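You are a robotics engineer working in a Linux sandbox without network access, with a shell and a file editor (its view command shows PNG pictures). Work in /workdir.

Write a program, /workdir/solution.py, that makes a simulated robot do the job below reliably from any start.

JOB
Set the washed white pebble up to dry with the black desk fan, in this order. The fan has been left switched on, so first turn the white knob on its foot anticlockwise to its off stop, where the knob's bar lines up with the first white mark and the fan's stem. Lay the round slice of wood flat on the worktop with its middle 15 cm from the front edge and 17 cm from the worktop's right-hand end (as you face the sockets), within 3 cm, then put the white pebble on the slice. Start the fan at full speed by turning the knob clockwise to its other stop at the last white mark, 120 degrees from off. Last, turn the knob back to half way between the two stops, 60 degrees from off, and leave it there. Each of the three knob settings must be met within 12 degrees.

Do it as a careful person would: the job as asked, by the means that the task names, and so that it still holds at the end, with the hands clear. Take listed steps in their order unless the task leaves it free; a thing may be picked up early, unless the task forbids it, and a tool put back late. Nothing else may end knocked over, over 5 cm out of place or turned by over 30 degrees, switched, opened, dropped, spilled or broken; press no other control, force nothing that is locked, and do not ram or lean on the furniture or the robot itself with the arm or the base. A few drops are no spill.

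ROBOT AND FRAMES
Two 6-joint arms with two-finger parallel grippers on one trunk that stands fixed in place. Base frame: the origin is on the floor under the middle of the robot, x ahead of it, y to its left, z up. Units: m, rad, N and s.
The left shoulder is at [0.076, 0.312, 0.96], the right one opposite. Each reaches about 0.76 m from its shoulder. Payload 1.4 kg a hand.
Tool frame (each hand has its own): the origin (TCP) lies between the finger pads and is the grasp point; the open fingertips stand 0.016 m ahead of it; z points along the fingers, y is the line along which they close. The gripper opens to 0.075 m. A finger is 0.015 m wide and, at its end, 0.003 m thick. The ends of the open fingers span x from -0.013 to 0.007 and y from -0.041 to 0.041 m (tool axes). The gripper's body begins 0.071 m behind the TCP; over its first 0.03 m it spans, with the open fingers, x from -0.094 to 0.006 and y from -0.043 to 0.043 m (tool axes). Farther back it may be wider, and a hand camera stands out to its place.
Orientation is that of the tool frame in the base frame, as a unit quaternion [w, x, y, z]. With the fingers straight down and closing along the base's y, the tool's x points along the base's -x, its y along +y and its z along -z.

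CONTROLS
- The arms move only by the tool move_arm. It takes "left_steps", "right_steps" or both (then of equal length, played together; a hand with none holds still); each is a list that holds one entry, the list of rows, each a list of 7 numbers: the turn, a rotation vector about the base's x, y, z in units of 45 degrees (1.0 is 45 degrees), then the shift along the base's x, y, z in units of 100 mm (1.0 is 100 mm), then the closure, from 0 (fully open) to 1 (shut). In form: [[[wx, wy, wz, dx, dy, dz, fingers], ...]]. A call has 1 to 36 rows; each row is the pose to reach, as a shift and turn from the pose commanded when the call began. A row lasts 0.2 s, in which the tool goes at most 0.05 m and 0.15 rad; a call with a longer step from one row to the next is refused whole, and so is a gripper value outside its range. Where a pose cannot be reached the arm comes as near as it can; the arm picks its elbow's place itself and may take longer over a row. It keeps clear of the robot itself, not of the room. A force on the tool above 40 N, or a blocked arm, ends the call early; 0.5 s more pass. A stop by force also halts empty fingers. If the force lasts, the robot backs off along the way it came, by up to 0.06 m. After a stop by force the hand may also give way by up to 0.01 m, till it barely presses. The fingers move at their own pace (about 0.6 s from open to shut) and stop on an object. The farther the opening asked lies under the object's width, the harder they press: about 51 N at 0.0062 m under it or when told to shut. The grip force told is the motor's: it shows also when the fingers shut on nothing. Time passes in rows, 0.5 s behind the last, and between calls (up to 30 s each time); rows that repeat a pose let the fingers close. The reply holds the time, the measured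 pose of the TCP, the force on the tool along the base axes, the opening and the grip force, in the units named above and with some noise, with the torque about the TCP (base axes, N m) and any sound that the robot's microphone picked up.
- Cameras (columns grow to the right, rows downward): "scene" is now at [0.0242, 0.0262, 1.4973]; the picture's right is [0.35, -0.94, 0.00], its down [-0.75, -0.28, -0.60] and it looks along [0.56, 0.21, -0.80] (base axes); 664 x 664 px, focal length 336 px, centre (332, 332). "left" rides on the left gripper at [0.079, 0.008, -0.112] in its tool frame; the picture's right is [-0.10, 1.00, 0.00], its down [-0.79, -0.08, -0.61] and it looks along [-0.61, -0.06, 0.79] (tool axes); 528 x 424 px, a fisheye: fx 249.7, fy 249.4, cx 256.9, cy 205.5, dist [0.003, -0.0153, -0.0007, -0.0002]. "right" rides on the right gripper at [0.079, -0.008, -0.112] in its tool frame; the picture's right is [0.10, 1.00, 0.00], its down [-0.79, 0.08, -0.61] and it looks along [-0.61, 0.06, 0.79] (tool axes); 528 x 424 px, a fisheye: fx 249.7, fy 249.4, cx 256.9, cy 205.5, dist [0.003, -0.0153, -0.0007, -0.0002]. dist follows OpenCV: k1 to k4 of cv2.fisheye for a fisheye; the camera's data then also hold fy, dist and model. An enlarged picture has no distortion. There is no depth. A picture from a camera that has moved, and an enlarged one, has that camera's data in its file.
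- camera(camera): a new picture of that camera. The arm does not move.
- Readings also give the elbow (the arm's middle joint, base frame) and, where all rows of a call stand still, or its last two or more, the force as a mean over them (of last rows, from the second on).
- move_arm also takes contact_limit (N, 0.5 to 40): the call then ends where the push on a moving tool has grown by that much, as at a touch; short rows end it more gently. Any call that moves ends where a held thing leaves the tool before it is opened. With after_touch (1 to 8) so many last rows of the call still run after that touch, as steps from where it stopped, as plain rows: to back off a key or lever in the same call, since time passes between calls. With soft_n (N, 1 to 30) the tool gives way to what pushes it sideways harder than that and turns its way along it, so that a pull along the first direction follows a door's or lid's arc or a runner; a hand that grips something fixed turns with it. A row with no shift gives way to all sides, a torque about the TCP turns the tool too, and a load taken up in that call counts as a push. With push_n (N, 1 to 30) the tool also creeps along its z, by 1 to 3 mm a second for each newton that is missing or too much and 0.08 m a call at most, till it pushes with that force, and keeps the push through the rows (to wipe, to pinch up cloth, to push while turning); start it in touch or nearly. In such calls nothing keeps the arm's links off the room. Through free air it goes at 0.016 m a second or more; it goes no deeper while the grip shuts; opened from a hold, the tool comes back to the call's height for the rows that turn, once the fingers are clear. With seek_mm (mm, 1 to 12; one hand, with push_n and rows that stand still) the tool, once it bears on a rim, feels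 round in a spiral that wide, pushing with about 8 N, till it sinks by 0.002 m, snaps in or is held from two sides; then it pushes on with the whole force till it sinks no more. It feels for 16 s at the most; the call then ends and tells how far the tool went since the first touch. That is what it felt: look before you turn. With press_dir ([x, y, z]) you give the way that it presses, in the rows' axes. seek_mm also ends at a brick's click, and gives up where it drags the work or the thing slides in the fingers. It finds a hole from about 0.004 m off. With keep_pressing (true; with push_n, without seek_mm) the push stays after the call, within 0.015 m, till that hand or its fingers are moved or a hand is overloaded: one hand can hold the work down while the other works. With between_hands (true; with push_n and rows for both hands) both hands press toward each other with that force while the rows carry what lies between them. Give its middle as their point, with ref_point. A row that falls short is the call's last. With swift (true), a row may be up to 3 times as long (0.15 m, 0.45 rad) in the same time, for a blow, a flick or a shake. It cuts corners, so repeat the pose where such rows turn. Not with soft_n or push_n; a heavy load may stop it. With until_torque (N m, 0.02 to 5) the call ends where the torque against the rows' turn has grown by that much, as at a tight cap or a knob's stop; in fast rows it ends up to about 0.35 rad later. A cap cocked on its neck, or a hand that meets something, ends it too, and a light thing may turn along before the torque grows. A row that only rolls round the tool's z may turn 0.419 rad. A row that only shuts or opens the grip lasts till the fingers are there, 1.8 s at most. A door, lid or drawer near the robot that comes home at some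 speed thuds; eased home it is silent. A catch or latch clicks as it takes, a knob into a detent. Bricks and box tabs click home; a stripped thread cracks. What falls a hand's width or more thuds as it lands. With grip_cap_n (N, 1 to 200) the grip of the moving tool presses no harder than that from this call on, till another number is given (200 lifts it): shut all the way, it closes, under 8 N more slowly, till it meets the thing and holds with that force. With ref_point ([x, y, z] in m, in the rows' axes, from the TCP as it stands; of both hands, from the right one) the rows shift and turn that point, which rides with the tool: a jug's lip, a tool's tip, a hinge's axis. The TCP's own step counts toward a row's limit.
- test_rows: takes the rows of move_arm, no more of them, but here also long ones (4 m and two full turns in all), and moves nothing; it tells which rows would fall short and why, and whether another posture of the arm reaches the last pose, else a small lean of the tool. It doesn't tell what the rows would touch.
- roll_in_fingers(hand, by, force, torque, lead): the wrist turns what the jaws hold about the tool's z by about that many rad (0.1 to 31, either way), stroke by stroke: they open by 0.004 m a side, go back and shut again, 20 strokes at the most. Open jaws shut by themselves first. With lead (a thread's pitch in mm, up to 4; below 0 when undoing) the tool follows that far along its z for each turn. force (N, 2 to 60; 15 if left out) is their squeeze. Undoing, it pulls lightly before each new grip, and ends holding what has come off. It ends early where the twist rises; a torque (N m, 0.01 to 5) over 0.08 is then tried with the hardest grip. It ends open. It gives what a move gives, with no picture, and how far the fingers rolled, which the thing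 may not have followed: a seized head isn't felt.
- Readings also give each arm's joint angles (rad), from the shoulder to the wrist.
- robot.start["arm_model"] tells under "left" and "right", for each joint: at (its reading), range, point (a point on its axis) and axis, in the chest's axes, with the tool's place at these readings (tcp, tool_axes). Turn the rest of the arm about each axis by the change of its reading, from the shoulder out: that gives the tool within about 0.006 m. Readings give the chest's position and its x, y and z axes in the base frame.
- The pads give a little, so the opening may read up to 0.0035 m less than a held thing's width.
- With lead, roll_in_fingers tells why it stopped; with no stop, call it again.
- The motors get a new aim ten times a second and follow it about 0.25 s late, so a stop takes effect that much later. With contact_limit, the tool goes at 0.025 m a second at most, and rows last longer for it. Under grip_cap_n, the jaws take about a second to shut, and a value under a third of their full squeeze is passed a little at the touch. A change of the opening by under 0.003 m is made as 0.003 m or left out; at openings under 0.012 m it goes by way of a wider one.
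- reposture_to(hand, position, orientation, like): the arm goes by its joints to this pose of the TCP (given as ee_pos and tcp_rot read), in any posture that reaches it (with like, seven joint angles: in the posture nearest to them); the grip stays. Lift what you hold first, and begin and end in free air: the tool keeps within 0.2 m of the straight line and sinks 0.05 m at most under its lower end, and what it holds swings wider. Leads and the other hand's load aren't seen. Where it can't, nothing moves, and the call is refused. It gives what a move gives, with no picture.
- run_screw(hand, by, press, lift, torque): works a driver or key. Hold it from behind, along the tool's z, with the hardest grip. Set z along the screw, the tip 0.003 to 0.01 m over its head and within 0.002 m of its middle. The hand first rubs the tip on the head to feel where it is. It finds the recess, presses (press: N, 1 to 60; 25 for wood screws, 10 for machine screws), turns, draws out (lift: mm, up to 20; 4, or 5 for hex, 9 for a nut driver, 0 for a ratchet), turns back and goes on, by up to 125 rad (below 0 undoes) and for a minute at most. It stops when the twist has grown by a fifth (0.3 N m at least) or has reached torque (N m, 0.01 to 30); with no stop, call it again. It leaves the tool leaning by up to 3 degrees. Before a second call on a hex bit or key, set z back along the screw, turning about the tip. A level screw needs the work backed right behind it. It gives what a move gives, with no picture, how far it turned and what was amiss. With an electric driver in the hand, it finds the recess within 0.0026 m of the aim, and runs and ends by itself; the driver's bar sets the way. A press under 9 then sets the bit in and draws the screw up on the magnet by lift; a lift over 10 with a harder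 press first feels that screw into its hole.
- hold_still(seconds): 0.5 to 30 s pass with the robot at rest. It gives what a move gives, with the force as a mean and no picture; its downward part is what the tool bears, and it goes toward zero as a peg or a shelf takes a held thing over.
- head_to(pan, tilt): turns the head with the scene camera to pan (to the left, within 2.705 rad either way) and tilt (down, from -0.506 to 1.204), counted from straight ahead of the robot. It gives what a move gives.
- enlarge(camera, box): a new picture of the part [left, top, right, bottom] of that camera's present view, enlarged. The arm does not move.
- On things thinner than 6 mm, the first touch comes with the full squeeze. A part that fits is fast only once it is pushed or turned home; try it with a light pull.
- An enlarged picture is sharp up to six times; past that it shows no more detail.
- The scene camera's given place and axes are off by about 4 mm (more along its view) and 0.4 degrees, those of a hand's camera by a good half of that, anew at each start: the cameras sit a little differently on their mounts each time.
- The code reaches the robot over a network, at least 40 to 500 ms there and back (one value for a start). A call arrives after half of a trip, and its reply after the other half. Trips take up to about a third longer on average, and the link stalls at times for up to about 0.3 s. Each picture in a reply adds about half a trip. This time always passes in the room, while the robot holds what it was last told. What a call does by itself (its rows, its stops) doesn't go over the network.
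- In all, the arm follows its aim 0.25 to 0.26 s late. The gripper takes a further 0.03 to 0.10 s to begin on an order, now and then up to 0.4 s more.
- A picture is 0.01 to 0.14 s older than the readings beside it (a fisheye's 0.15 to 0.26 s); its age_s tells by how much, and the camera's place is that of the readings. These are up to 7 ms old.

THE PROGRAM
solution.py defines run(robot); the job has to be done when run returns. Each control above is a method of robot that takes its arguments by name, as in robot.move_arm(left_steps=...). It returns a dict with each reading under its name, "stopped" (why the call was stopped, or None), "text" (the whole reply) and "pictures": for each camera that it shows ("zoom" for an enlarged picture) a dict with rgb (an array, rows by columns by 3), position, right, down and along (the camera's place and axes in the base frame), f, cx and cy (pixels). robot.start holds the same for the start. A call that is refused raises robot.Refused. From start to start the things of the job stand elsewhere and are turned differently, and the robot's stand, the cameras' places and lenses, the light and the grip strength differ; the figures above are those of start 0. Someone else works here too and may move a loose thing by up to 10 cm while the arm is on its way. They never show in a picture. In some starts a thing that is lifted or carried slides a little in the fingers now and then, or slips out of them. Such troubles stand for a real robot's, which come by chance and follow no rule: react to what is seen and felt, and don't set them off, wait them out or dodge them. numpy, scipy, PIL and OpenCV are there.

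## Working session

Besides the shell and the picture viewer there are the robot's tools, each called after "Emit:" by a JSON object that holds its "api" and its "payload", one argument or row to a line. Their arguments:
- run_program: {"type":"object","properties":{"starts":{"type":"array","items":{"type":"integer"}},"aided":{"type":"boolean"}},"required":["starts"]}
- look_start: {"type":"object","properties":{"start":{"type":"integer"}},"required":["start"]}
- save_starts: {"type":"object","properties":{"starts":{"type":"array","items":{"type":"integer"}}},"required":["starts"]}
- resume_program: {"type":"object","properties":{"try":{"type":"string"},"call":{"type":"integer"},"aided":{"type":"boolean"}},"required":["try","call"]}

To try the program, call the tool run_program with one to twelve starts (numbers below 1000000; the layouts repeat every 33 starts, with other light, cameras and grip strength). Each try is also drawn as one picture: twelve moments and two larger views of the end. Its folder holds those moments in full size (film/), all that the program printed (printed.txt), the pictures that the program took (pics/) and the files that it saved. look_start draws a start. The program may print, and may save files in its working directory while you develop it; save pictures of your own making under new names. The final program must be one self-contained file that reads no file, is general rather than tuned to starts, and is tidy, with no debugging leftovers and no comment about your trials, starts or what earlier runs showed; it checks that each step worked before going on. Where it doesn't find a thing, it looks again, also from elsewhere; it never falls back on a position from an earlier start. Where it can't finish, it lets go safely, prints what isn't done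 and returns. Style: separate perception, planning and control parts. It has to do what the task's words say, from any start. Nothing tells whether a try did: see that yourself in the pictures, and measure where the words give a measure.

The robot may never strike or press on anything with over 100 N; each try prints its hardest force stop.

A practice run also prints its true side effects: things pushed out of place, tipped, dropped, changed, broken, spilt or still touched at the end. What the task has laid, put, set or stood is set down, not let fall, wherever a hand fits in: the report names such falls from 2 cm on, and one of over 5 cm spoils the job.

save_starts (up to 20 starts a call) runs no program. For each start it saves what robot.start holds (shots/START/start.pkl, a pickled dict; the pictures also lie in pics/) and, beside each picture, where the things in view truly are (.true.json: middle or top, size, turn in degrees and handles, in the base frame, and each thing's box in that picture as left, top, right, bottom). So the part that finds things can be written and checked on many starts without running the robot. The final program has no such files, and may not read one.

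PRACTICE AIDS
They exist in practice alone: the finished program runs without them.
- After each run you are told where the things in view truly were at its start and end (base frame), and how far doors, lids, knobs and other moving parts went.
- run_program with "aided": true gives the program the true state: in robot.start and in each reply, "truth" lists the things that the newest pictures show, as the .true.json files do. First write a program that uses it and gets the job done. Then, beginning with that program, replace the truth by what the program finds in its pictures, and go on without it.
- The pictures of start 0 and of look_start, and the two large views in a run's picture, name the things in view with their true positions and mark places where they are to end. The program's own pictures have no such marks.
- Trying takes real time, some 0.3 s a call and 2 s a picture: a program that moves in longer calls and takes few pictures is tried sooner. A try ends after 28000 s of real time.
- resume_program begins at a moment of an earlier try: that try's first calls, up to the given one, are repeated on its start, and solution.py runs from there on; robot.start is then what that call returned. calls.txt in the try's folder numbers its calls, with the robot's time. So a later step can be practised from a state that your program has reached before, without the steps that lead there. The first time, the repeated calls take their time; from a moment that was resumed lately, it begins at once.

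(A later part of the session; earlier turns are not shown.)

```bash
cd /workdir; cat src/00_head.py src/10_map.py
```

```text
"""Set a washed pebble up to dry before a desk fan.

The knob sits too close under the fan's cage for a pinch, so a shut fingertip
walks its bar round, watched by the hand camera.  The slice is wider than the
jaws and is slid under a fingertip; the pebble is picked up and set down on it.

Parts: geometry, perception (pictures in, places out), planning (places in,
poses out), control (the only part that talks to the robot) and the job.
"""
from contextlib import contextmanager, suppress
from dataclasses import dataclass, replace
from functools import cache
from itertools import permutations, product

import cv2
import numpy as np
from scipy import ndimage
from scipy.optimize import least_squares
from scipy.spatial.transform import Rotation

MM = 0.001
DEG = np.pi / 180
UP = np.array([0.0, 0.0, 1.0])

# What the job asks for.  Knob angles count clockwise from off.
KNOB_OFF, KNOB_HALF, KNOB_FULL = 0.0, 60 * DEG, 120 * DEG
FROM_FRONT_EDGE, FROM_RIGHT_END = 0.15, 0.17

# Sizes of the things.
WORKTOP_Z, WORKTOP_THICKNESS = 0.91, 30 * MM
KNOB_Z = WORKTOP_Z + 36 * MM
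DRUM_HEIGHT = 14.8 * MM
DRUM_PROFILE = np.array([[15.9, 0], [15.15, 12.4], [14.45, 14.1], [12.8, 14.8]]) * MM
BAR_HALF_LENGTH, BAR_HALF_WIDTH, BAR_TOP = 14.95 * MM, 4.4 * MM, 26.0 * MM
FAN_FOOT, FAN_FOOT_RADIUS = np.array([0.07, 0, 0]), 0.1  # from the knob
FAN_CAGE, FAN_CAGE_RADIUS = np.array([0.11, 0, 0.24]), 0.17
SLICE_RADIUS, SLICE_HEIGHT, BARK = 50 * MM, 12 * MM, 3 * MM
PEBBLE_RADIUS, PEBBLE_HEIGHT = 26 * MM, 33 * MM

# The corners of a shut fingertip in the tool frame, the camera's side first.
TIP_CORNERS = np.array([[5.0, 0, 16], [-7.0, 0, 16]]) * MM
TIP_BULGE = 1.0 * MM
FINGER_OUTLINE = np.array([[9, -45, -70], [8, -22, -38], [6.5, -7, -4], [6, -3, 17],
                           [6, 3, 17], [6.5, 7, -4], [8, 22, -38], [9, 45, -70]]) * MM
# One side of the open hand: fingertip, finger, heel, wrist, body and camera.
HAND_OUTLINE = np.array([[5, 41, 16], [-13, 41, 16], [-20, 60, -55], [-94, 43, -45], [-94, 43, -100],
                         [-80, 35, -220], [6, 43, -100], [9, 60, -60], [5, 41, 16], [6, 20, -100],
                         [103, 20, -128]]) * MM


class Failure(Exception):
    """A step of the job could not be done."""


# ------------------------------------------------------------------ geometry

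def turn(vector):
    """Rotation matrix of a rotation vector."""
    return cv2.Rodrigues(np.asarray(vector, float))[0]


def turn_between(first, second):
    """Rotation vector, in the base frame, from one orientation to another."""
    return Rotation.from_matrix(second @ first.T).as_rotvec()


def level(heading):
    """Horizontal unit vector."""
    return np.array([np.cos(heading), np.sin(heading), 0.0])


def circle(count):
    """Horizontal unit vectors all the way round."""
    return np.array([level(a) for a in np.arange(count) * 2 * np.pi / count])


def heading_of(vector):
    return float(np.arctan2(vector[1], vector[0]))


def angle_between(first, second):
    """Anticlockwise turn, seen from above, from one vector to another."""
    return (heading_of(second) - heading_of(first) + np.pi) % (2 * np.pi) - np.pi


def flat(vector):
    return np.asarray(vector) * [1, 1, 0]


def distance(first, second):
    """How far apart two points are, seen from above."""
    return float(np.linalg.norm(flat(first - second)))


def tool_axes(heading, pitch, roll=0.0):
    """Fingers raised by pitch from straight down towards heading, then rolled."""
    return turn(UP * heading) @ turn([0, -pitch, 0]) @ np.diag([-1.0, 1, -1]) @ turn(UP * roll)


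class View:
    """A picture with its camera.  Pixel centres lie at halves."""

    def __init__(self, picture):
        self.rgb = picture["rgb"]
        self.position = np.array(picture["position"], float)
        self.axes = np.array([picture[k] for k in ("right", "down", "along")], float).T
        self.focal = np.array([picture["f"], picture.get("fy", picture["f"])])
        self.centre = np.array([picture["cx"], picture["cy"]])
        self.dist = picture["dist"] if picture.get("model") == "fisheye" else None
        self.size = np.array(self.rgb.shape[1::-1])

    def project(self, points):
        local = (np.asarray(points) - self.position) @ self.axes
        if self.dist is None:
            return self.centre + self.focal * local[..., :2] / np.maximum(local[..., 2:], 1e-6)
        radius = np.linalg.norm(local[..., :2], axis=-1, keepdims=True) + 1e-12
        angle = np.arctan2(radius, local[..., 2:])
        bent = angle * np.polyval([*self.dist[::-1], 1.0], angle ** 2)
        return self.centre + self.focal * bent * local[..., :2] / radius

    def rays(self, pixels):
        """Unit rays through pixels of a picture without distortion."""
        local = (np.asarray(pixels, float) - self.centre) / self.focal
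        rays = np.concatenate([local, np.ones_like(local[..., :1])], -1) @ self.axes.T
        return rays / np.linalg.norm(rays, axis=-1, keepdims=True)

    def slid_to(self, point, z):
        """Where the line of sight to a point meets a level."""
        sight = point - self.position
        return self.position + sight * (z - self.position[2]) / sight[2]

    def scale_at(self, point):
        """Pixels per metre at a point."""
        return self.focal[0] / ((point - self.position) @ self.axes[:, 2])


def sample(image, pixels):
    """Values of a one-channel image between its pixels."""
    where = [pixels[..., 1] - 0.5, pixels[..., 0] - 0.5]
    return ndimage.map_coordinates(image, where, order=1, mode="nearest")


def hull_of(points):
    return points[cv2.convexHull(points.astype(np.float32), returnPoints=False).ravel()]


def outside_by(hull, points):
    """How far points lie outside a convex polygon; negative inside."""
    edges = np.roll(hull, -1, 0) - hull
    normals = edges[:, ::-1] * [1, -1] / (np.linalg.norm(edges, axis=1, keepdims=True) + 1e-12)
    return (points @ normals.T - (hull * normals).sum(1)).max(1)


# ---------------------------------------------------------------- perception

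class TopView:
    """A picture laid flat on a level plane.  Rows go along x, columns along y."""

    def __init__(self, view, z, low, high, cell):
        self.cell = cell
        xs, ys = (np.arange(a, b, cell) for a, b in zip(low[:2], high[:2]))
        self.points = np.stack(np.meshgrid(xs, ys, [z], indexing="ij"), -1)[:, :, 0]
        pixels = view.project(self.points).astype(np.float32)
        self.inside = np.all((pixels > 1) & (pixels < view.size - 1), -1)
        blur = max(0.4 * cell * view.scale_at(self.points.mean((0, 1))), 0.3)
        smooth = cv2.GaussianBlur(view.rgb.astype(np.float32), (0, 0), blur)
        self.colour = np.log(cv2.remap(smooth, pixels - 0.5, None, cv2.INTER_LINEAR, None, cv2.BORDER_REPLICATE) + 8)
        self.light = self.colour.mean(2)

    def mean_over(self, image, inner, outer):
        """The mean of an image over a ring round each cell."""
        steps = np.arange(-round(outer / self.cell), round(outer / self.cell) + 1) * self.cell
        radius = np.hypot(*np.meshgrid(steps, steps))
        ring = ((radius >= inner) & (radius <= outer)).astype(np.float32)
        return cv2.filter2D(image.astype(np.float32), -1, ring / ring.sum(), borderType=cv2.BORDER_REPLICATE)

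    def peaks(self, score, count):
        """The places of the highest peaks of a score, with their heights."""
        score = np.where(self.inside, score, -np.inf)
        top = (score == ndimage.maximum_filter(score, round(0.04 / self.cell))) & self.inside
        order = np.argsort(-score[top])[:count]
        return list(zip(self.points[top][order], score[top][order]))


def knob_spots(view):
    """Places of small white things on black, the likeliest first."""
    top = TopView(view, KNOB_Z + 12 * MM, (0.3, -0.6), (1.0, 0.6), 3 * MM)
    white = top.colour.min(2)
    around = ndimage.maximum_filter(white, 3)
    score = top.mean_over(white, 0, 11 * MM) - top.mean_over(around, 32 * MM, 50 * MM)
    return [point - UP * 12 * MM for point, height in top.peaks(score, 3) if height > 0.4]


def off_heading(view, knob):
    """Where the bar points when off, from the half and full marks beside it; or None."""
    top = TopView(view, knob.foot[2], knob.foot - 32 * MM, knob.foot + 32 * MM, 0.3 * MM)
    offsets = top.points - knob.foot
    dark, white = np.percentile(top.light, [30, 90])
    labels, count = ndimage.label(top.light > (dark + white) / 2)
    marks = []
    for label in range(1, count + 1):
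        blob = offsets[labels == label]
        if 25 < len(blob) < 400 and 20 * MM < np.linalg.norm(blob.mean(0)) < 30 * MM:
            marks.append(blob.mean(0))
    for half, full in permutations(marks, 2):
        if abs(angle_between(full, half) - (KNOB_FULL - KNOB_HALF)) < 8 * DEG:
            return heading_of(turn(UP * KNOB_FULL) @ full + turn(UP * KNOB_HALF) @ half)
    return None


def wood_edge(view, z, knob, outward, along, reach):
    """The straight edge where the worktop's wood ends: a point on it and its outward heading.

    It is looked for over a range of distances (reach) outward of the knob, and
    over a stretch (along) to the left of that direction.
    """
    top = TopView(view, z, knob - (0.6, 0.5, 0), knob + (0.1, 0.4, 0), 2 * MM)
    before_fan = np.linalg.norm(flat(top.points - knob) + (0.15, 0, 0), axis=-1) < 0.09
    change = top.colour - np.median(top.colour[before_fan], 0)
    unlike = (change.mean(2) / 0.6) ** 2 + (np.diff(change) ** 2 / (0.12 ** 2, 0.16 ** 2)).sum(2)
    wood = np.exp(-unlike) * top.inside
    steps, stretch = np.arange(*reach, top.cell), np.arange(*along, 4 * MM)
    best = (0.3, None)
    for heading in outward + np.arange(-15, 15.1, 0.5) * DEG:
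        points = knob + steps[:, None, None] * level(heading) + stretch[:, None] * level(heading + 90 * DEG)
        cells = (points - top.points[0, 0])[..., 1::-1] / top.cell + 0.5
        seen = sample(top.inside.astype(np.float32), cells) > 0.99
        fall = -ndimage.gaussian_filter1d(sample(wood, cells), 1.5, axis=0, order=1) * 3.76
        score = (fall * ndimage.minimum_filter1d(seen, 11, axis=0)).mean(1)
        if score.max() > best[0]:
            best = (score.max(), (knob + steps[score.argmax()] * level(heading), heading))
    return best[1]


@dataclass
class Worktop:
    """The front right corner of the top, and the heading from its front edge to the wall."""
    corner: np.ndarray
    heading: float

    def point(self, from_front, from_right):
        return self.corner + level(self.heading) * from_front + level(self.heading + 90 * DEG) * from_right

    def measure(self, points):
        """How far points lie from the front edge and from the right-hand end, and their height."""
        return ((points - self.corner) @ turn(UP * self.heading)).T


def find_worktop(view, knob):
    """The front is seen by the lower edge of the board, the end by its upper one."""
    front = wood_edge(view, WORKTOP_Z - WORKTOP_THICKNESS, knob, 180 * DEG, (-0.25, 0.08), (0.15, 0.55))
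    end = wood_edge(view, WORKTOP_Z, knob, -90 * DEG, (-0.3, 0.0), (0.08, 0.4))
    if front is None or end is None or abs(front[1] - end[1] - 270 * DEG) > 5 * DEG:
        return None
    normals = np.array([level(front[1]), level(end[1]), UP])
    corner = np.linalg.solve(normals, [normals[0] @ front[0], normals[1] @ end[0], WORKTOP_Z])
    return Worktop(corner, (front[1] + end[1] - 90 * DEG) / 2)


@dataclass
class Sighting:
    """A thing's middle, judged by the level that it lies on and, along the same ray, by its width."""
    eye: np.ndarray
    by_level: np.ndarray
    by_width: np.ndarray

    @classmethod
    def of(cls, view, middle, too_wide, z):
        return cls(view.position, view.slid_to(middle, z), view.position + (middle - view.position) / too_wide)

    def middle_given(self, expected):
        """The point of the ray at the median of the two distances and the expected one."""
        ray = (self.by_level - self.eye) / distance(self.by_level, self.eye)
        return self.eye + ray * np.median([distance(p, self.eye) for p in (self.by_level, self.by_width, expected)])


def find_slice(view, low, high, rise=0.0):
    """The slice's top, a sharp-edged yellow disc, sought at about a rise over its level; or None."""
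    z = WORKTOP_Z + SLICE_HEIGHT
    top = TopView(view, z + rise, low, high, 1.5 * MM)
    yellow = top.colour[..., 1] - top.colour[..., 2]
    tone = yellow + 0.5 * top.light
    lit = top.inside & (top.light > np.percentile(top.light, 90) - 1)
    bright = np.clip(tone - np.median(tone[lit]), 0, 0.3)
    score = top.mean_over(bright, 0, 38 * MM) - top.mean_over(bright, 58 * MM, 68 * MM)
    radii, spokes = np.arange(24, 76, 0.5) * MM, circle(60)
    for centre, _ in top.peaks(score, 4):
        lengthwise = (spokes @ level(heading_of(centre - view.position))) ** 2
        shape = np.column_stack([spokes[:, :2], np.ones(len(spokes)), lengthwise])
        for _ in range(3):
            cells = (centre + radii[:, None, None] * spokes - top.points[0, 0])[..., 1::-1] / top.cell + 0.5
            fall = -12.5 * ndimage.gaussian_filter1d(sample(tone, cells), 5, axis=0, order=1)
            edge = (fall > np.clip(0.6 * fall.max(0), 0.1, 0.2)) & (fall >= ndimage.maximum_filter1d(fall, 9, axis=0))
            reach = radii[edge.argmax(0)]
            rim = reach > radii[0]
            if rim.sum() < 40:
                break
            fit = least_squares(lambda x: shape[rim] @ x - reach[rim], [0, 0, SLICE_RADIUS, 0],
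                                loss="soft_l1", f_scale=3 * MM)
            centre = centre + [*fit.x[:2], 0]
        else:
            too_wide = fit.x[2] / (SLICE_RADIUS - BARK)
            is_round = np.median(np.abs(fit.fun)) < 3.5 * MM and abs(too_wide - 1) < 0.2 and abs(fit.x[3]) < 18 * MM
            inside = np.linalg.norm(top.points - centre, axis=-1) < 40 * MM
            if is_round and np.percentile(yellow[inside], 75) > np.median(yellow[lit]) + 0.1:
                return Sighting.of(view, centre, too_wide, z)
    return None


def find_pebble(view, low, high, knob, z=WORKTOP_Z + PEBBLE_HEIGHT / 2):
    """The pebble: a white blob of its size, not the knob; or None."""
    top = TopView(view, z, low, high, 1.5 * MM)
    blue = np.maximum(top.colour[..., 2], np.median(top.colour[top.inside][:, 2]))
    disc = cv2.getStructuringElement(cv2.MORPH_ELLIPSE, (55, 55))
    white = cv2.morphologyEx(blue, cv2.MORPH_TOPHAT, disc)
    score = top.mean_over(white, 0, 20 * MM) - top.mean_over(white, 38 * MM, 46 * MM)
    for centre, height in top.peaks(score, 4):
        labels, _ = ndimage.label(ndimage.binary_opening(white > 0.5 * height, iterations=3))
        label = labels.flat[np.linalg.norm(top.points - centre, axis=-1).argmin()]
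        blob = top.points[labels == label]
        radius = np.sqrt(len(blob) / np.pi) * top.cell
        is_knob = np.linalg.norm(view.project(centre) - view.project(knob + UP * 12 * MM)) < 0.04 * view.scale_at(knob)
        if height > 0.18 and label and not is_knob and 0.7 < radius / PEBBLE_RADIUS < 1.5:
            across = blob @ level(heading_of(centre - view.position) + 90 * DEG)
            return Sighting.of(view, blob.mean(0), 2 * across.std() / PEBBLE_RADIUS, z)
    return None
```

```bash
cd /workdir; cat src/20_knobsee.py src/40_chain.py src/42_stroke.py src/44_reach.py
```

```text
@dataclass
class Knob:
    """The knob's foot, its bar's clockwise turn from the base's x, and its lean."""
    foot: np.ndarray
    angle: float
    lean: np.ndarray
    support: float = 0.0

    def vector(self):
        return np.r_[self.foot, self.angle, self.lean]


def rounded_box(x_range, half_width, z_range, radius):
    points = []
    for x, inward in zip(x_range, (1, -1)):
        for side in (1, -1):
            for dx, dy, dz in ((0, 1, 1), (0.3, 0.3, 1), (1, 0, 1), (1, 1, 0)):
                corner = [x + inward * dx * radius, side * (half_width - dy * radius)]
                points += [corner + [z_range[0]], corner + [z_range[1] - dz * radius]]
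    return np.array(points)


class KnobFinder:
    """Fits the outline of drum, bar and pointer to an enlarged picture."""

    DRUM = np.vstack([circle(40) * radius + UP * height for radius, height in DRUM_PROFILE])
    BAR = rounded_box((-BAR_HALF_LENGTH, BAR_HALF_LENGTH), BAR_HALF_WIDTH, (DRUM_HEIGHT, BAR_TOP), 1.7 * MM)
    POINTER = rounded_box((7.5 * MM, 14.4 * MM), 1.0 * MM, (BAR_TOP, 26.9 * MM), 0.1 * MM)

    def __init__(self, view, hidden=None):
        """hidden: a polygon of pixels that the fingers cover."""
        self.view = view
        self.grey = cv2.GaussianBlur(view.rgb.min(2).astype(np.float32), (0, 0), 1.2) ** 0.7
        self.free = np.zeros(self.grey.shape, np.float32)
        self.free[4:-4, 4:-4] = 1
        if hidden is not None:
            cv2.fillPoly(self.free, [np.round(hidden).astype(np.int32)], 0)

    def hulls(self, state):
        lean = turn([state[4], state[5], 0])
        spin = lean @ turn(-UP * state[3])
        parts = (self.DRUM @ lean.T, self.BAR @ spin.T, self.POINTER @ spin.T)
        return [hull_of(self.view.project(part + state[:3])) for part in parts]

    def outline(self, state):
        """Points along the model's outline, with their outward normals."""
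        hulls, points, normals = self.hulls(state), [], []
        for hull in hulls:
            loop = np.vstack([hull, hull[:1]])
            length = np.r_[0, np.cumsum(np.linalg.norm(np.diff(loop, axis=0), axis=1))]
            steps = np.arange(0, length[-1], 3.0)
            along = np.column_stack([np.interp(steps, length, loop[:, k]) for k in (0, 1)])
            tangent = np.roll(along, -1, 0) - np.roll(along, 1, 0)
            bare = np.all([outside_by(h, along) > 0.5 for h in hulls if h is not hull], 0)
            points.append(along[bare])
            normals.append((tangent[:, ::-1] * [1, -1] / np.hypot(*tangent.T)[:, None])[bare])
        return np.vstack(points), np.vstack(normals)

    def edges(self, state, reach):
        """The light-to-dark edges near the outline, and how many were looked for."""
        points, normals = self.outline(state)
        seen = sample(self.free, points) > 0.99
        points, normals = points[seen], normals[seen]
        if len(points) < 30:
            return points[:0], len(points)
        steps = np.arange(-reach, reach + 0.1, 0.5)
        fall = -np.gradient(sample(self.grey, points[:, None] + normals[:, None] * steps[:, None]), axis=1)
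        peak = np.clip(fall.argmax(1), 1, len(steps) - 2)
        before, top, after = (fall[np.arange(len(points)), peak + k] for k in (-1, 0, 1))
        offset = steps[peak] + 0.25 * (before - after) / np.minimum(before - 2 * top + after, -1e-6)
        clear = (top > 0.15 * np.percentile(top, 75)) & (top >= before) & (top >= after)
        return (points + normals * offset[:, None])[clear], len(points)

    def candidates(self, guess, reach, angles, depths):
        """States near the guess whose outlines lie best on light-to-dark edges."""
        scale = self.view.scale_at(guess[:3])
        step = max(0.6 * MM, reach / 40)
        soft = cv2.GaussianBlur(self.grey, (0, 0), 0.67 * step * scale)
        slope_y, slope_x = np.gradient(soft)
        strong = 0.4 * np.percentile(np.hypot(slope_x, slope_y), 99)
        span = np.arange(-reach, reach + 1e-6, step) * scale
        shifts = np.stack(np.meshgrid(span, span), -1).reshape(-1, 2)
        sight = guess[:3] - self.view.position
        found = []
        for angle in angles:
            for depth in depths:
                state = np.r_[self.view.position + sight * depth, angle, guess[4:]]
                points, normals = (a[::2] for a in self.outline(state))
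                cols, rows = np.clip(points + shifts[:, None], 0, self.view.size - 1).astype(int).T
                fall = -(slope_x[rows, cols] * normals[:, :1] + slope_y[rows, cols] * normals[:, 1:])
                free = self.free[rows, cols]
                score = (np.clip(fall / strong, 0, 1) * free).sum(0) / (free.sum(0) + 10)
                state[:3] += self.view.axes[:, :2] @ shifts[score.argmax()] * depth / scale
                found.append((score.max(), state))
        return [state for _, state in sorted(found, key=lambda entry: -entry[0])[:3]]

    def refine(self, state, prior, spread):
        """Least squares on the edges, held to the prior; gives a state and its support."""
        tolerance = max(0.15 * MM * self.view.scale_at(state[:3]), 0.5)

        def misfit(state, points):
            return np.min([outside_by(hull, points) for hull in self.hulls(state)], 0) / tolerance

        def residuals(state, points):
            errors = misfit(state, points)
            return np.r_[0.35 * np.sign(errors) * np.sqrt(np.log1p(errors ** 2)), (state - prior) / spread]

        for reach in (6, 4, 3):
            points, sought = self.edges(state, reach)
            if len(points) < 25:
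                return state, 0.0
            state = least_squares(residuals, state, args=(points,), max_nfev=12,
                                  x_scale=[MM] * 3 + [3 * DEG] * 3).x
        return state, float(np.sum(np.abs(misfit(state, points)) < 2) / (sought + 5))

    def find(self, guess, reach, place_spread, lean_spread, angles=None, depths=(1.0,)):
        """The knob within reach of the guess, as seen across the line of sight."""
        prior = guess.vector()
        spread = np.r_[place_spread, 10.0, lean_spread, lean_spread]
        angles = np.arange(-10, 135, 7) * DEG if angles is None else angles
        fits = [self.refine(state, prior, spread) for state in self.candidates(prior, reach, angles, depths)]
        state, support = max(fits, key=lambda fit: fit[1])
        return Knob(state[:3], float(state[3]), state[4:], support)


def find_fingertip(view, expected):
    """The ray to the apex of a dark finger before a light ground, or None."""
    grey = cv2.GaussianBlur(view.rgb.max(2).astype(np.float32), (0, 0), 1.0)
    scale = view.scale_at(expected)
    rows, cols = np.indices(grey.shape) + 0.5
    u, v = view.project(expected)
    near = np.hypot(cols - u, rows - v) < 14 * MM * scale
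    dark, light = np.percentile(grey[near], [2, 70])
    finger = near & (grey < (dark + light) / 2)
    if light < 1.25 * dark or not 0.02 < finger.sum() / near.sum() < 0.35:
        return None
    labels, _ = ndimage.label(finger)
    finger = labels == np.bincount(labels[finger]).argmax()
    top = rows[finger].min()
    return view.rays([cols[finger & (rows < top + 0.7 * MM * scale)].mean(), top - 0.5])


# ------------------------------------------------------------------ planning

class Chain:
    """An arm's joints, from the robot's own model."""

    def __init__(self, start, side):
        model = start["arm_model"][side]
        chest = np.array(start["chest position"])
        self.used = np.linalg.norm(model["axis"], axis=1) > 0.5
        self.at, self.limits, points, axes = (np.array(model[k])[self.used] for k in ("at", "range", "point", "axis"))
        self.points = points + chest
        self.axes = axes / np.linalg.norm(axes, axis=1, keepdims=True)
        self.tcp = model["tcp"] + chest
        self.tool = Rotation.from_matrix(np.transpose(model["tool_axes"])).as_matrix()
        self.limits[2, 0] = 0.2

    def forward(self, joints):
        """The tool's position and axes, and the Jacobian."""
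        rotation, shift, points, axes = np.eye(3), np.zeros(3), [], []
        for point, axis, angle in zip(self.points, self.axes, joints - self.at):
            points.append(rotation @ point + shift)
            axes.append(rotation @ axis)
            step = turn(axis * angle)
            rotation, shift = rotation @ step, shift + rotation @ (point - step @ point)
        position = rotation @ self.tcp + shift
        return position, rotation @ self.tool, np.vstack([np.cross(axes, position - points).T, np.transpose(axes)])

    def nearest(self, position, axes, joints, margin=0.04):
        """Joint angles, near the given ones, that come nearest to a pose; and whether they reach it."""
        low, high = self.limits[:, 0] + margin, self.limits[:, 1] - margin
        joints, weights, tried = np.clip(joints, low, high), np.array([1, 1, 1, 0.1, 0.1, 0.1]), []
        while True:
            at, tool, jacobian = self.forward(joints)
            error = weights * np.r_[position - at, cv2.Rodrigues(axes @ tool.T)[0].ravel()]
            tried.append((np.linalg.norm(error), joints))
            if tried[-1][0] < 2e-5:
                return joints, True
            if len(tried) > 3 and tried[-1][0] > 0.95 * tried[-4][0]:
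                return min(tried, key=lambda entry: entry[0])[1], False
            jacobian = weights[:, None] * jacobian
            free = np.ones(len(joints), bool)
            for _ in range(2):
                step = (jacobian * free).T @ np.linalg.solve(jacobian * free @ jacobian.T + 1e-5 * np.eye(6), error)
                free &= np.where(step < 0, joints > low, joints < high)
            joints = np.clip(joints + step * min(1, 0.3 / (np.abs(step).max() + 1e-9)), low, high)

    def within_reach(self, start, poses, joints):
        """A path from a start, with its poses brought within reach and its steps kept short."""
        path = [start]
        for pose in poses:
            joints, reached = self.nearest(*pose, joints)
            path += between(path[-1], pose if reached else self.forward(joints)[:2], 0.045, 0.14)
        return path[1:]

    def heading_to(self, point):
        """The heading of the plane in which the arm reaches for a point."""
        return heading_of(point - self.points[0])

    def leaning(self, position, axes, direction, distance, force):
        """The aim that takes the tool a distance on against a force.

        The arm is stiff along its reach and soft across it.  What is asked
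        across it is left to the first joint, and where the push goes mainly
        that way the reach is hardly changed, lest the tool skid.
        """
        reach = position - self.points[0]
        along = level(heading_of(reach))
        sideways = (direction @ np.cross(UP, along)) * (distance + 7 * MM * force)
        swing = turn(UP * sideways / (reach @ along))
        reach = reach + along * (direction @ along) ** 3 * (distance + 1.2 * MM * force)
        return self.points[0] + swing @ reach, swing @ axes


def between(start, end, step, swing=0.12):
    """Poses at even steps along the straight way from one pose to another."""
    shift, spin = end[0] - start[0], turn_between(start[1], end[1])
    count = int(np.ceil(max(np.linalg.norm(shift) / step, np.linalg.norm(spin) / swing, 1)))
    return [(start[0] + shift * k / count, turn(spin * k / count) @ start[1]) for k in range(1, count + 1)]


class Stroke:
    """One push on a half of the knob's bar, with the fingertip on the drum's shoulder.

    The tip is a narrow blade, one corner of which (the anchor) is kept at a
    lever along the bar.  While the blade's outer corner leads, that is the
    anchor, and the stroke ends before the blade lies flat across the axis.
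    """

    def __init__(self, angle, sense, heading, corners):
        """sense: 1 is clockwise.  corners: the blade's left and right, from the TCP."""
        self.sense, self.corners = sense, corners
        outer, inner = corners if sense > 0 else corners[::-1]
        skew = sense * (90 * DEG - heading - angle)
        self.anchor, self.room = (outer, skew - 8 * DEG) if skew > 22 * DEG else (inner, np.inf)
        self.lever = np.interp(skew / DEG, [45, 75], [8.5, 11]) * MM

    def directions(self, knob):
        """Out along the pushed half of the bar, and square to it."""
        return -self.sense * level(-knob.angle), level(90 * DEG - knob.angle)

    def behind_bar(self, knob, gap, height):
        """The TCP for a tip that is a gap short of the bar, at a height over the knob's foot."""
        along, push = self.directions(knob)
        out = along * (self.lever + 7 * MM) / 2
        blade = flat(np.linspace(*self.corners, 25) - self.anchor) + out
        lead = (blade[blade @ along <= BAR_HALF_LENGTH] @ push).max()
        back = BAR_HALF_WIDTH + TIP_BULGE + gap + 0.6 * lead
        return knob.foot + out - push * back + UP * height - self.anchor

    def offset(self, knob, tcp):
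        """The anchor as seen from the knob's foot."""
        return tcp + self.anchor - knob.foot

    def off_lever(self, knob, tcp):
        """The shift along the bar that brings the anchor to its lever."""
        along = self.directions(knob)[0]
        return along * (self.lever - self.offset(knob, tcp) @ along)


def tips_at(place, height, axes):
    """The pose with the fingertips' lowest edge at a height over a place of the worktop."""
    return flat(place) + UP * (WORKTOP_Z + height) - axes @ TIP_CORNERS[0], axes


@dataclass(frozen=True)
class Hold:
    """An arm with the slant of its hand; the jaws are level."""
    chain: Chain
    heading: float
    pitch: float

    @property
    def axes(self):
        return tool_axes(self.heading, self.pitch)

    def beyond(self, place, by):
        return place + level(self.heading) * by


class Planner:
    """Chooses the arm and the hand's slant for work on the worktop, with the jaws level.

    Glass is hard to see, so the hand keeps to the bare stretch before the fan
    and to the strip along the front edge.  Leeway widens both, for things that lie awkwardly.
    """

    PITCHES = np.array([37, 42, 46, 49]) * DEG
    BARE_WIDTH, BARE_STRIP = 0.49, 0.09
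    EASY_BEND, CARRY_BEND = 0.5, 0.8
    NESTED, RUN_UP, MOST_SKEW = 42 * MM, 15 * MM, 33 * DEG
    HAND = np.vstack([np.linspace(HAND_OUTLINE[:-1], HAND_OUTLINE[1:], 6).reshape(-1, 3) * (1, side, 1)
                      for side in (1, -1)])

    def __init__(self, chains, worktop, knob):
        self.chains, self.worktop, self.bends = chains, worktop, {}
        self.foot, self.cage = (knob + turn(UP * worktop.heading) @ part for part in (FAN_FOOT, FAN_CAGE))

    def gate(self, chain):
        """The pose over the front edge by which a hand comes and goes."""
        place = self.worktop.point(0.0, self.BARE_WIDTH / 2)
        return tips_at(place, 0.1, tool_axes(chain.heading_to(place), self.PITCHES[0]))

    def room(self, hold, place, pebble=None, leeway=0.0):
        """How far the hand, with its tips on a place, stays from what it must not touch."""
        position, axes = tips_at(place, 0.0, hold.axes)
        points = position + self.HAND @ axes.T
        from_front, from_right, height = self.worktop.measure(points)
        gaps = [np.maximum(self.BARE_STRIP - from_front, self.BARE_WIDTH - from_right) + leeway,
                np.linalg.norm(points - self.cage, axis=1) - FAN_CAGE_RADIUS]
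        for middle, radius, top in ((self.foot, FAN_FOOT_RADIUS, 0.07), (pebble, PEBBLE_RADIUS, PEBBLE_HEIGHT)):
            if middle is not None:
                gaps.append(np.maximum(np.linalg.norm(flat(points - middle), axis=1) - radius - 4 * MM, height - top)
                            - 4 * MM)
        return np.min(gaps)

    def bend(self, hold, place):
        """The elbow's bend with the tips just over a place; 0 when that is out of reach."""
        key = (hold, *place[:2])
        if key not in self.bends:
            position, axes = tips_at(place, 45 * MM, hold.axes)
            joints = np.array([hold.chain.heading_to(position - 0.2 * axes[:, 2]), 0.7, 1.0, 0.9, 1.57, 0.0])
            joints, reached = hold.chain.nearest(position, axes, joints, margin=0.14)
            self.bends[key] = joints[2] if reached else 0.0
        return self.bends[key]

    def path_is_free(self, start, end, pebble):
        apart = np.linalg.norm(flat(np.linspace(start, end, 20) - pebble), axis=1)
        return apart.min() >= min(SLICE_RADIUS + PEBBLE_RADIUS + 6 * MM, apart[0], apart[-1])

    def draw(self, start, goal, pebble, leeway):
        """The hold and the end of the first of the fewest straight draws that bring the slice to the goal; or None."""
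        grid = product(np.arange(0.06, 0.29, 0.03), np.arange(0.08, 0.45, 0.045))
        stops = [start, goal] + [self.worktop.point(*spot) for spot in grid]
        holds = [Hold(chain, heading * DEG, pitch) for chain in self.chains
                 for heading in range(-120, 121, 12) for pitch in self.PITCHES[:4 if leeway else 3]]

        @cache
        def fits(hold, stop):
            tips = hold.beyond(stops[stop], self.NESTED + (0 if stop == 1 else self.RUN_UP))
            return self.room(hold, tips, pebble, leeway) > 0 and self.bend(hold, tips) > self.EASY_BEND - 2 * leeway

        def hold_for(first, last):
            back = stops[first] - stops[last]
            if first == last or not self.path_is_free(stops[first], stops[last], pebble):
                return None
            skews = {hold: abs((hold.heading - heading_of(back) + np.pi) % (2 * np.pi) - np.pi) for hold in holds}
            near = sorted((hold for hold in holds if skews[hold] < self.MOST_SKEW), key=lambda h: skews[h] + 2 * h.pitch)
            return next((hold for hold in near if fits(hold, first) and fits(hold, last)), None)

        order = sorted(range(2, len(stops)), key=lambda k: distance(start, stops[k]) + distance(stops[k], goal))
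        ends = [1]
        for _ in range(3):
            for end in ends:
                hold = hold_for(0, end)
                if hold:
                    return hold, stops[end]
            ends = [k for k in order if k not in ends and any(hold_for(k, end) for end in ends)]
        return None

    def spare_place(self, wood, pebble, goal):
        """Where the pebble can be laid while the slice is moved, as far from its way as may be."""
        way = np.linspace(wood, goal, 10)
        places = [self.worktop.point(*spot) for spot in product((0.06, 0.15, 0.24), (0.06, 0.2, 0.3, 0.4))]
        places.sort(key=lambda place: -min(distance(place, point) for point in way))
        return next((place for place in places if self.carry(pebble, place)), pebble)

    def carry(self, start, end):
        """The holds at the two ends that give most room and ease; or None."""
        best, best_merit = None, -np.inf
        for chain, pitch in product(self.chains, self.PITCHES):
            last = Hold(chain, chain.heading_to(end), pitch)
            last_bend = self.bend(last, end)
            for skew in np.arange(-50, 51, 10) * DEG:
                first = Hold(chain, chain.heading_to(start) + skew, pitch)
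                room, bend = self.room(first, start), min(last_bend, self.bend(first, start))
                merit = min(room / (20 * MM), 1) + 3 * min(bend, self.CARRY_BEND) - pitch - 0.3 * abs(skew)
                if bend > 0 and room > -30 * MM and merit > best_merit:
                    best, best_merit = (first, last), merit
        return best
```

```bash
cd /workdir; cat src/50_arm.py src/55_head.py src/60_knob.py
```

```text
# ------------------------------------------------------------------- control

def enlarge(robot, camera, view, point, half_width):
    """An enlarged picture round a point; view is the camera's whole picture."""
    half = np.round(half_width * view.size / view.size[0])
    centre = np.round(np.clip(view.project(point), half, view.size - half))
    box = [int(v) for v in np.r_[centre - half, centre + half]]
    return View(robot.enlarge(camera=camera, box=box)["pictures"]["zoom"])


class Arm:
    """One arm.  Its soft joints trail the aim, so both poses are kept."""

    WIGGLE = np.array([4, 18, -12, 13, 8, 8]) * 0.001
    FADING = (1, 1, -0.85, -0.85, 0.7, 0.7, -0.55, -0.55, 0.4, 0.4, 0)
    PARKS = {"left": ((0.26, 0.47, 1.05), tool_axes(40 * DEG, 25 * DEG)),
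             "right": ((0.45, -0.36, 1.12), tool_axes(-25 * DEG, 65 * DEG))}

    def __init__(self, robot, side):
        self.robot, self.side = robot, side
        self.chain = Chain(robot.start, side)
        self.read(robot.start)
        self.aim, self.aim_is_known = (self.position, self.axes), True
        self.closure = 0.0
        self.sag = 3 * MM * UP
        self.tip_error = np.zeros(3)
        self.camera = View(robot.start["pictures"][side])
        self.mount = (self.axes.T @ (self.camera.position - self.position), self.axes.T @ self.camera.axes)

    def read(self, reply):
        w, x, y, z = reply[f"{self.side}_tcp_rot"]
        self.position = np.array(reply[f"{self.side}_ee_pos"])
        self.axes = Rotation.from_quat([x, y, z, w]).as_matrix()
        self.posture = list(reply[f"{self.side}_joint angles"])
        self.joints = np.array(self.posture)[self.chain.used]
        self.gap = reply[f"{self.side}_finger_gap"]
        self.clicked = "click" in reply["text"]

    def play(self, poses, closure=None, **options):
        """Runs through poses; tells whether it got to the last."""
        self.closure = self.closure if closure is None else closure
        poses = self.chain.within_reach(self.aim, poses, self.joints)
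        for first in range(0, len(poses), 36):
            part = poses[first:first + 36]
            rows = [[*turn_between(self.aim[1], axes) / (45 * DEG), *(position - self.aim[0]) * 10, self.closure]
                    for position, axes in part]
            reply = self.robot.move_arm(**{f"{self.side}_steps": [np.array(rows).tolist()]}, **options)
            self.read(reply)
            fell_short = "out of reach" in reply["text"]
            if reply["stopped"] or fell_short:
                self.aim = (self.position, self.axes)
                self.aim_is_known &= not fell_short
                return False
            self.aim = part[-1]
        return True

    def move(self, position, axes=None, closure=None, step=0.03, **options):
        end = (np.asarray(position, float), self.aim[1] if axes is None else axes)
        return self.play(between(self.aim, end, step) + [end], closure, **options)

    def shift(self, by, **options):
        return self.move(self.aim[0] + by, **options)

    def grip(self, closure, **options):
        self.play([self.aim] * 5, closure, **options)

    def park(self):
        """Lifts the hand over the worktop's level and takes it out of the head's view."""
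        low_by = WORKTOP_Z + 0.065 - self.position[2]
        if low_by > 0:
            self.shift(UP * low_by)
        self.move(*self.PARKS[self.side])
        if not self.aim_is_known:
            self.renew_aim()

    def renew_aim(self):
        """Commands the present pose outright, for the robot does not tell its aim after a row fell short."""
        x, y, z, w = Rotation.from_matrix(self.axes).as_quat().tolist()
        with suppress(self.robot.Refused):
            reply = self.robot.reposture_to(hand=self.side, position=self.position.tolist(),
                                            orientation=[w, x, y, z], like=self.posture)
            self.aim, self.aim_is_known = (self.position, self.axes), True
            self.read(reply)

    def settle(self, position, axes, step=0.02):
        """Goes to a pose and shakes the friction out of the joints; tells whether nothing stopped it."""
        for _ in range(3):
            target = position + self.sag
            joints, _ = self.chain.nearest(target, axes, self.joints)
            wiggle = [self.chain.forward(joints + self.WIGGLE * size)[:2] for size in self.FADING]
            if not self.play(between(self.aim, (target, axes), step) + wiggle):
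                return False
            error = position - self.position
            self.sag = np.clip(self.sag + 0.5 * error, -12 * MM, 12 * MM)
            if np.hypot(*error[:2]) < 2 * MM and abs(error[2]) < 5 * MM:
                break
        return True

    def tips(self):
        return self.position + self.axes @ TIP_CORNERS[0]

    def on_hand(self, points):
        """Where the hand camera sees points of the fingers."""
        return self.position + (points + self.tip_error) @ self.axes.T

    def picture(self):
        return View(self.robot.camera(camera=self.side)["pictures"][self.side])

    def peek(self, point, half_width):
        self.camera.position = self.position + self.axes @ self.mount[0]
        self.camera.axes = self.axes @ self.mount[1]
        return enlarge(self.robot, self.side, self.camera, point, half_width)

    def sight_fingertips(self):
        """Measures how the hand camera sits on its mount, with the fingers before a light ground."""
        position, axes = self.PARKS[self.side]
        for swing in np.array([0, -12, -24]) * DEG:
            self.move(position, turn(UP * swing) @ axes)
            error = self.measure_tip_error()
            if error is not None and np.linalg.norm(error) < 12 * MM:
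                self.tip_error = error
                return

    def measure_tip_error(self):
        """The open fingertips give the distance from the camera, the shut ones the direction."""
        half_span = np.array([0, 39 * MM, 0])
        self.grip(0.0)
        rays = [self.ray_to_tip(TIP_CORNERS[0] + side * half_span) for side in (-1, 1)]
        self.grip(1.0)
        rays.append(self.ray_to_tip(TIP_CORNERS[0]))
        if any(ray is None for ray in rays):
            return None
        lengths = np.linalg.lstsq(np.column_stack([-rays[0], rays[1]]), 2 * half_span, rcond=None)[0]
        middle = (lengths[0] * rays[0] + lengths[1] * rays[1]) / 2
        return self.mount[0] + rays[2] * (middle @ rays[2]) - TIP_CORNERS[0]

    def ray_to_tip(self, tip):
        expected = self.position + self.axes @ tip
        ray = find_fingertip(self.peek(expected, 44), expected)
        return None if ray is None else self.axes.T @ ray


class Head:
    """The scene camera, which finds the things and checks each step."""

    GAZES = ((0.0, 0.8), (0.3, 0.85), (-0.3, 0.85), (0.0, 1.0))

    def __init__(self, robot):
        self.robot = robot
        self.gaze = self.view = self.knob = self.ahead = None
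        self.find_knob()
        self.worktop = self.search("the worktop's corner", lambda: find_worktop(self.overview(), self.knob.foot))
        self.goal = self.worktop.point(FROM_FRONT_EDGE, FROM_RIGHT_END)

    def search(self, what, find):
        """Looks for something, with the head turned another way each time it is not found."""
        for gaze in self.GAZES:
            if gaze != self.gaze:
                self.robot.head_to(pan=gaze[0], tilt=gaze[1])
                self.gaze, self.view = gaze, View(self.robot.camera(camera="scene")["pictures"]["scene"])
            found = find()
            if found is not None:
                return found
        raise Failure(f"{what} is not to be seen")

    def overview(self):
        return enlarge(self.robot, "scene", self.view, self.knob.foot + (-0.17, 0.1, -0.036), 170)

    def fit_knob(self, foot, reach):
        """The knob near a place, or None; and the picture of it."""
        view = enlarge(self.robot, "scene", self.view, foot, 30)
        knob = KnobFinder(view).find(Knob(foot, 0.0, np.zeros(2)), reach, [40 * MM] * 3, 0.3 * DEG)
        return (knob if knob.support > 0.7 else None), view

    def find_knob(self):
        """Finds the knob afresh, and the heading that its bar has when off."""
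        self.gaze = None
        self.knob, self.ahead = self.search("the knob with its marks", self.spot_knob)

    def spot_knob(self):
        for spot in knob_spots(self.view):
            knob, view = self.fit_knob(spot, 25 * MM)
            ahead = knob and off_heading(view, knob)
            if ahead is not None:
                return replace(knob, foot=view.slid_to(knob.foot, KNOB_Z)), ahead
        return None

    def see_knob(self):
        """The knob's angle, clockwise from the base's x."""
        knob = self.search("the knob", lambda: self.fit_knob(self.knob.foot, 15 * MM)[0])
        if distance(self.view.slid_to(knob.foot, KNOB_Z), self.knob.foot) > 9 * MM:
            raise Failure("the fan has moved")
        return knob.angle

    def see_things(self):
        """The middles of the slice's top and of the pebble."""
        return self.search("the slice or the pebble", self.spot_things)

    def spot_things(self):
        view, low, high = self.overview(), self.goal - (0.2, 0.22, 0), self.goal + (0.3, 0.45, 0)
        wood, pebble = find_slice(view, low, high), find_pebble(view, low, high, self.knob.foot)
        if wood is None or pebble is None:
            return None
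        wood, pebble = wood.by_level, pebble.by_level
        raised = view.slid_to(pebble, pebble[2] + SLICE_HEIGHT)
        return wood, (raised if distance(raised, wood) < SLICE_RADIUS else pebble)


class KnobTurner:
    """Walks the knob round with the shut fingertip of an arm, in strokes."""

    HOVER, PRESSED, LIFTED = 38 * MM, 3 * MM, 52 * MM
    STEP, CLOSE_ENOUGH = 15 * DEG, 5 * DEG
    LEAST_FORCE, MORE_FORCE, MOST_FORCE = 0.5, 0.9, 6.0

    def __init__(self, arm, head):
        self.arm, self.head = arm, head
        head.find_knob()
        self.heading = head.ahead + 11 * DEG
        self.axes = tool_axes(self.heading, 60 * DEG, 90 * DEG)
        self.knob = head.knob
        self.gap = 3.7 * MM

    def set_to(self, *settings):
        """Turns the knob to each setting in turn, and parks the arm."""
        self.arm.move(self.outside(), self.axes, closure=1.0)
        try:
            self.approach()
            for setting in settings:
                self.turn_to(setting)
        finally:
            self.arm.move(self.stand_off(), self.axes)
            self.arm.move(self.outside())
            self.arm.park()

    def turn_to(self, setting):
        """Strokes the bar till the head's camera sees it at the setting."""
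        goal = setting - self.head.ahead
        for strokes_left in range(12, -1, -1):
            angle = self.head.see_knob()
            if abs(goal - angle) < self.CLOSE_ENOUGH:
                return
            if not strokes_left:
                raise Failure(f"the knob stays at {(angle + self.head.ahead) / DEG:.0f} degrees")
            past_stop = {KNOB_OFF: -4 * DEG, KNOB_FULL: 4 * DEG}.get(setting, 0.0)
            self.stroke(angle, goal + past_stop - angle)
            self.arm.move(self.stand_off(), self.axes)

    def outside(self):
        return self.knob.foot - level(self.heading + 8 * DEG) * 0.17 + UP * 0.11

    def stand_off(self):
        """Where the hand is near the knob and out of the head's line of sight."""
        tip = self.knob.foot - level(self.heading + 35 * DEG) * 50 * MM + UP * self.HOVER
        return tip - self.axes @ TIP_CORNERS.mean(0)

    def approach(self):
        """Brings the fingertip up to the knob, which is sought widely first and then closely."""
        angles = self.head.see_knob() + np.array([-8, 0, 8]) * DEG
        for tries in ([(0.045, 0.0, 110, 0.055), (0.07, 0.02, 110, 0.07), (0.025, 0.01, 130, 0.055)],
                      [(0.0, 0.0, 55, 0.012), (0.01, 0.005, 70, 0.02)]):
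            for back, up, half_width, reach in tries:
                self.arm.move(self.stand_off() - level(self.heading) * back + UP * up)
                seen = self.finder(half_width).find(self.knob, reach, [reach / 2] * 3, 4 * DEG,
                                                    angles=angles, depths=(0.92, 1, 1.08))
                if seen.support > 0.6:
                    self.knob = seen
                    break
            else:
                raise Failure("the hand camera does not find the knob")

    def finder(self, half_width):
        view = self.arm.peek(self.knob.foot + UP * 12 * MM, half_width)
        return KnobFinder(view, view.project(self.arm.on_hand(FINGER_OUTLINE)))

    def look(self, first, last):
        """Follows the knob with the hand camera; its angle lies between two bounds."""
        low, high = sorted((first, last))
        seen = self.finder(50).find(self.knob, 5 * MM, np.array([1, 2, 1.5]) * MM, 0.5 * DEG,
                                  angles=np.arange(low, high + DEG, 6 * DEG))
        if seen.support > 0.5:
            self.knob = replace(seen, angle=float(np.clip(seen.angle, low, high)))

    def stroke(self, angle, by):
        """Sets the tip down behind the bar, turns it by up to so much and lifts the tip again."""
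        arm = self.arm
        self.knob = replace(self.knob, angle=angle)
        plan = Stroke(angle, np.sign(by), self.heading, (TIP_CORNERS + arm.tip_error) @ self.axes.T)
        for _ in range(4):
            arm.settle(plan.behind_bar(self.knob, self.gap, self.HOVER), self.axes)
            self.look(angle - 8 * DEG, angle + 8 * DEG)
            if np.linalg.norm(flat(plan.behind_bar(self.knob, self.gap, 0) - arm.position)) < 2 * MM:
                break
        slack = flat(arm.aim[0] - arm.position)
        arm.move(plan.behind_bar(self.knob, self.gap, self.PRESSED) + slack, step=6 * MM)
        if self.on_shoulder(plan):
            self.push(plan, min(abs(by), plan.room), slack)
        else:
            on_bar = plan.offset(self.knob, arm.position)[2] > DRUM_HEIGHT
            self.gap = np.clip(self.gap + (1 if on_bar else -1) * MM, 2 * MM, 7 * MM)
        arm.move(*arm.chain.leaning(self.pressed(plan) + slack, self.axes, -plan.directions(self.knob)[1], 1.5 * MM, 0.3), step=6 * MM)
        arm.shift(UP * (self.LIFTED - self.PRESSED), step=12 * MM)

    def pressed(self, plan):
        """The aim that keeps the tip where it is and bears it down on the shoulder."""
        return self.arm.position + UP * (self.PRESSED - plan.offset(self.knob, self.arm.position)[2])

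    def on_shoulder(self, plan):
        offset = plan.offset(self.knob, self.arm.position)
        return np.hypot(*offset[:2]) < 18 * MM and DRUM_HEIGHT - 3 * MM < offset[2] < BAR_TOP - 4 * MM

    def push(self, plan, amount, slack):
        """Leads the tip round in steps, with more force where it does not follow."""
        arm, force, start, travel = self.arm, self.LEAST_FORCE, self.knob.angle, 0.0
        trim = np.zeros(3)
        for _ in range(24):
            left = amount - max(plan.sense * (self.knob.angle - start), travel - 30 * DEG)
            if left < 3 * DEG or force > self.MOST_FORCE or not self.on_shoulder(plan):
                return
            step, direction = min(self.STEP, left), plan.directions(self.knob)[1]
            position, before = arm.position, plan.offset(self.knob, arm.position)
            drift = plan.off_lever(self.knob, position)
            trim = np.clip(0.8 * trim + 0.7 * drift, -6 * MM, 6 * MM)
            hold = self.pressed(plan) + slack + drift + trim
            if not arm.move(*arm.chain.leaning(hold, self.axes, direction, step * plan.lever, force), step=4 * MM):
                return
            if np.linalg.norm(arm.position - position) > 0.7 * MM or arm.clicked:
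                self.look(self.knob.angle - plan.sense * 6 * DEG, self.knob.angle + plan.sense * 54 * DEG)
            gone = (plan.offset(self.knob, arm.position) - before) @ direction / plan.lever
            travel += gone
            force = force + self.MORE_FORCE if gone < step / 3 else max(force - self.MORE_FORCE * gone / step, self.LEAST_FORCE)
```

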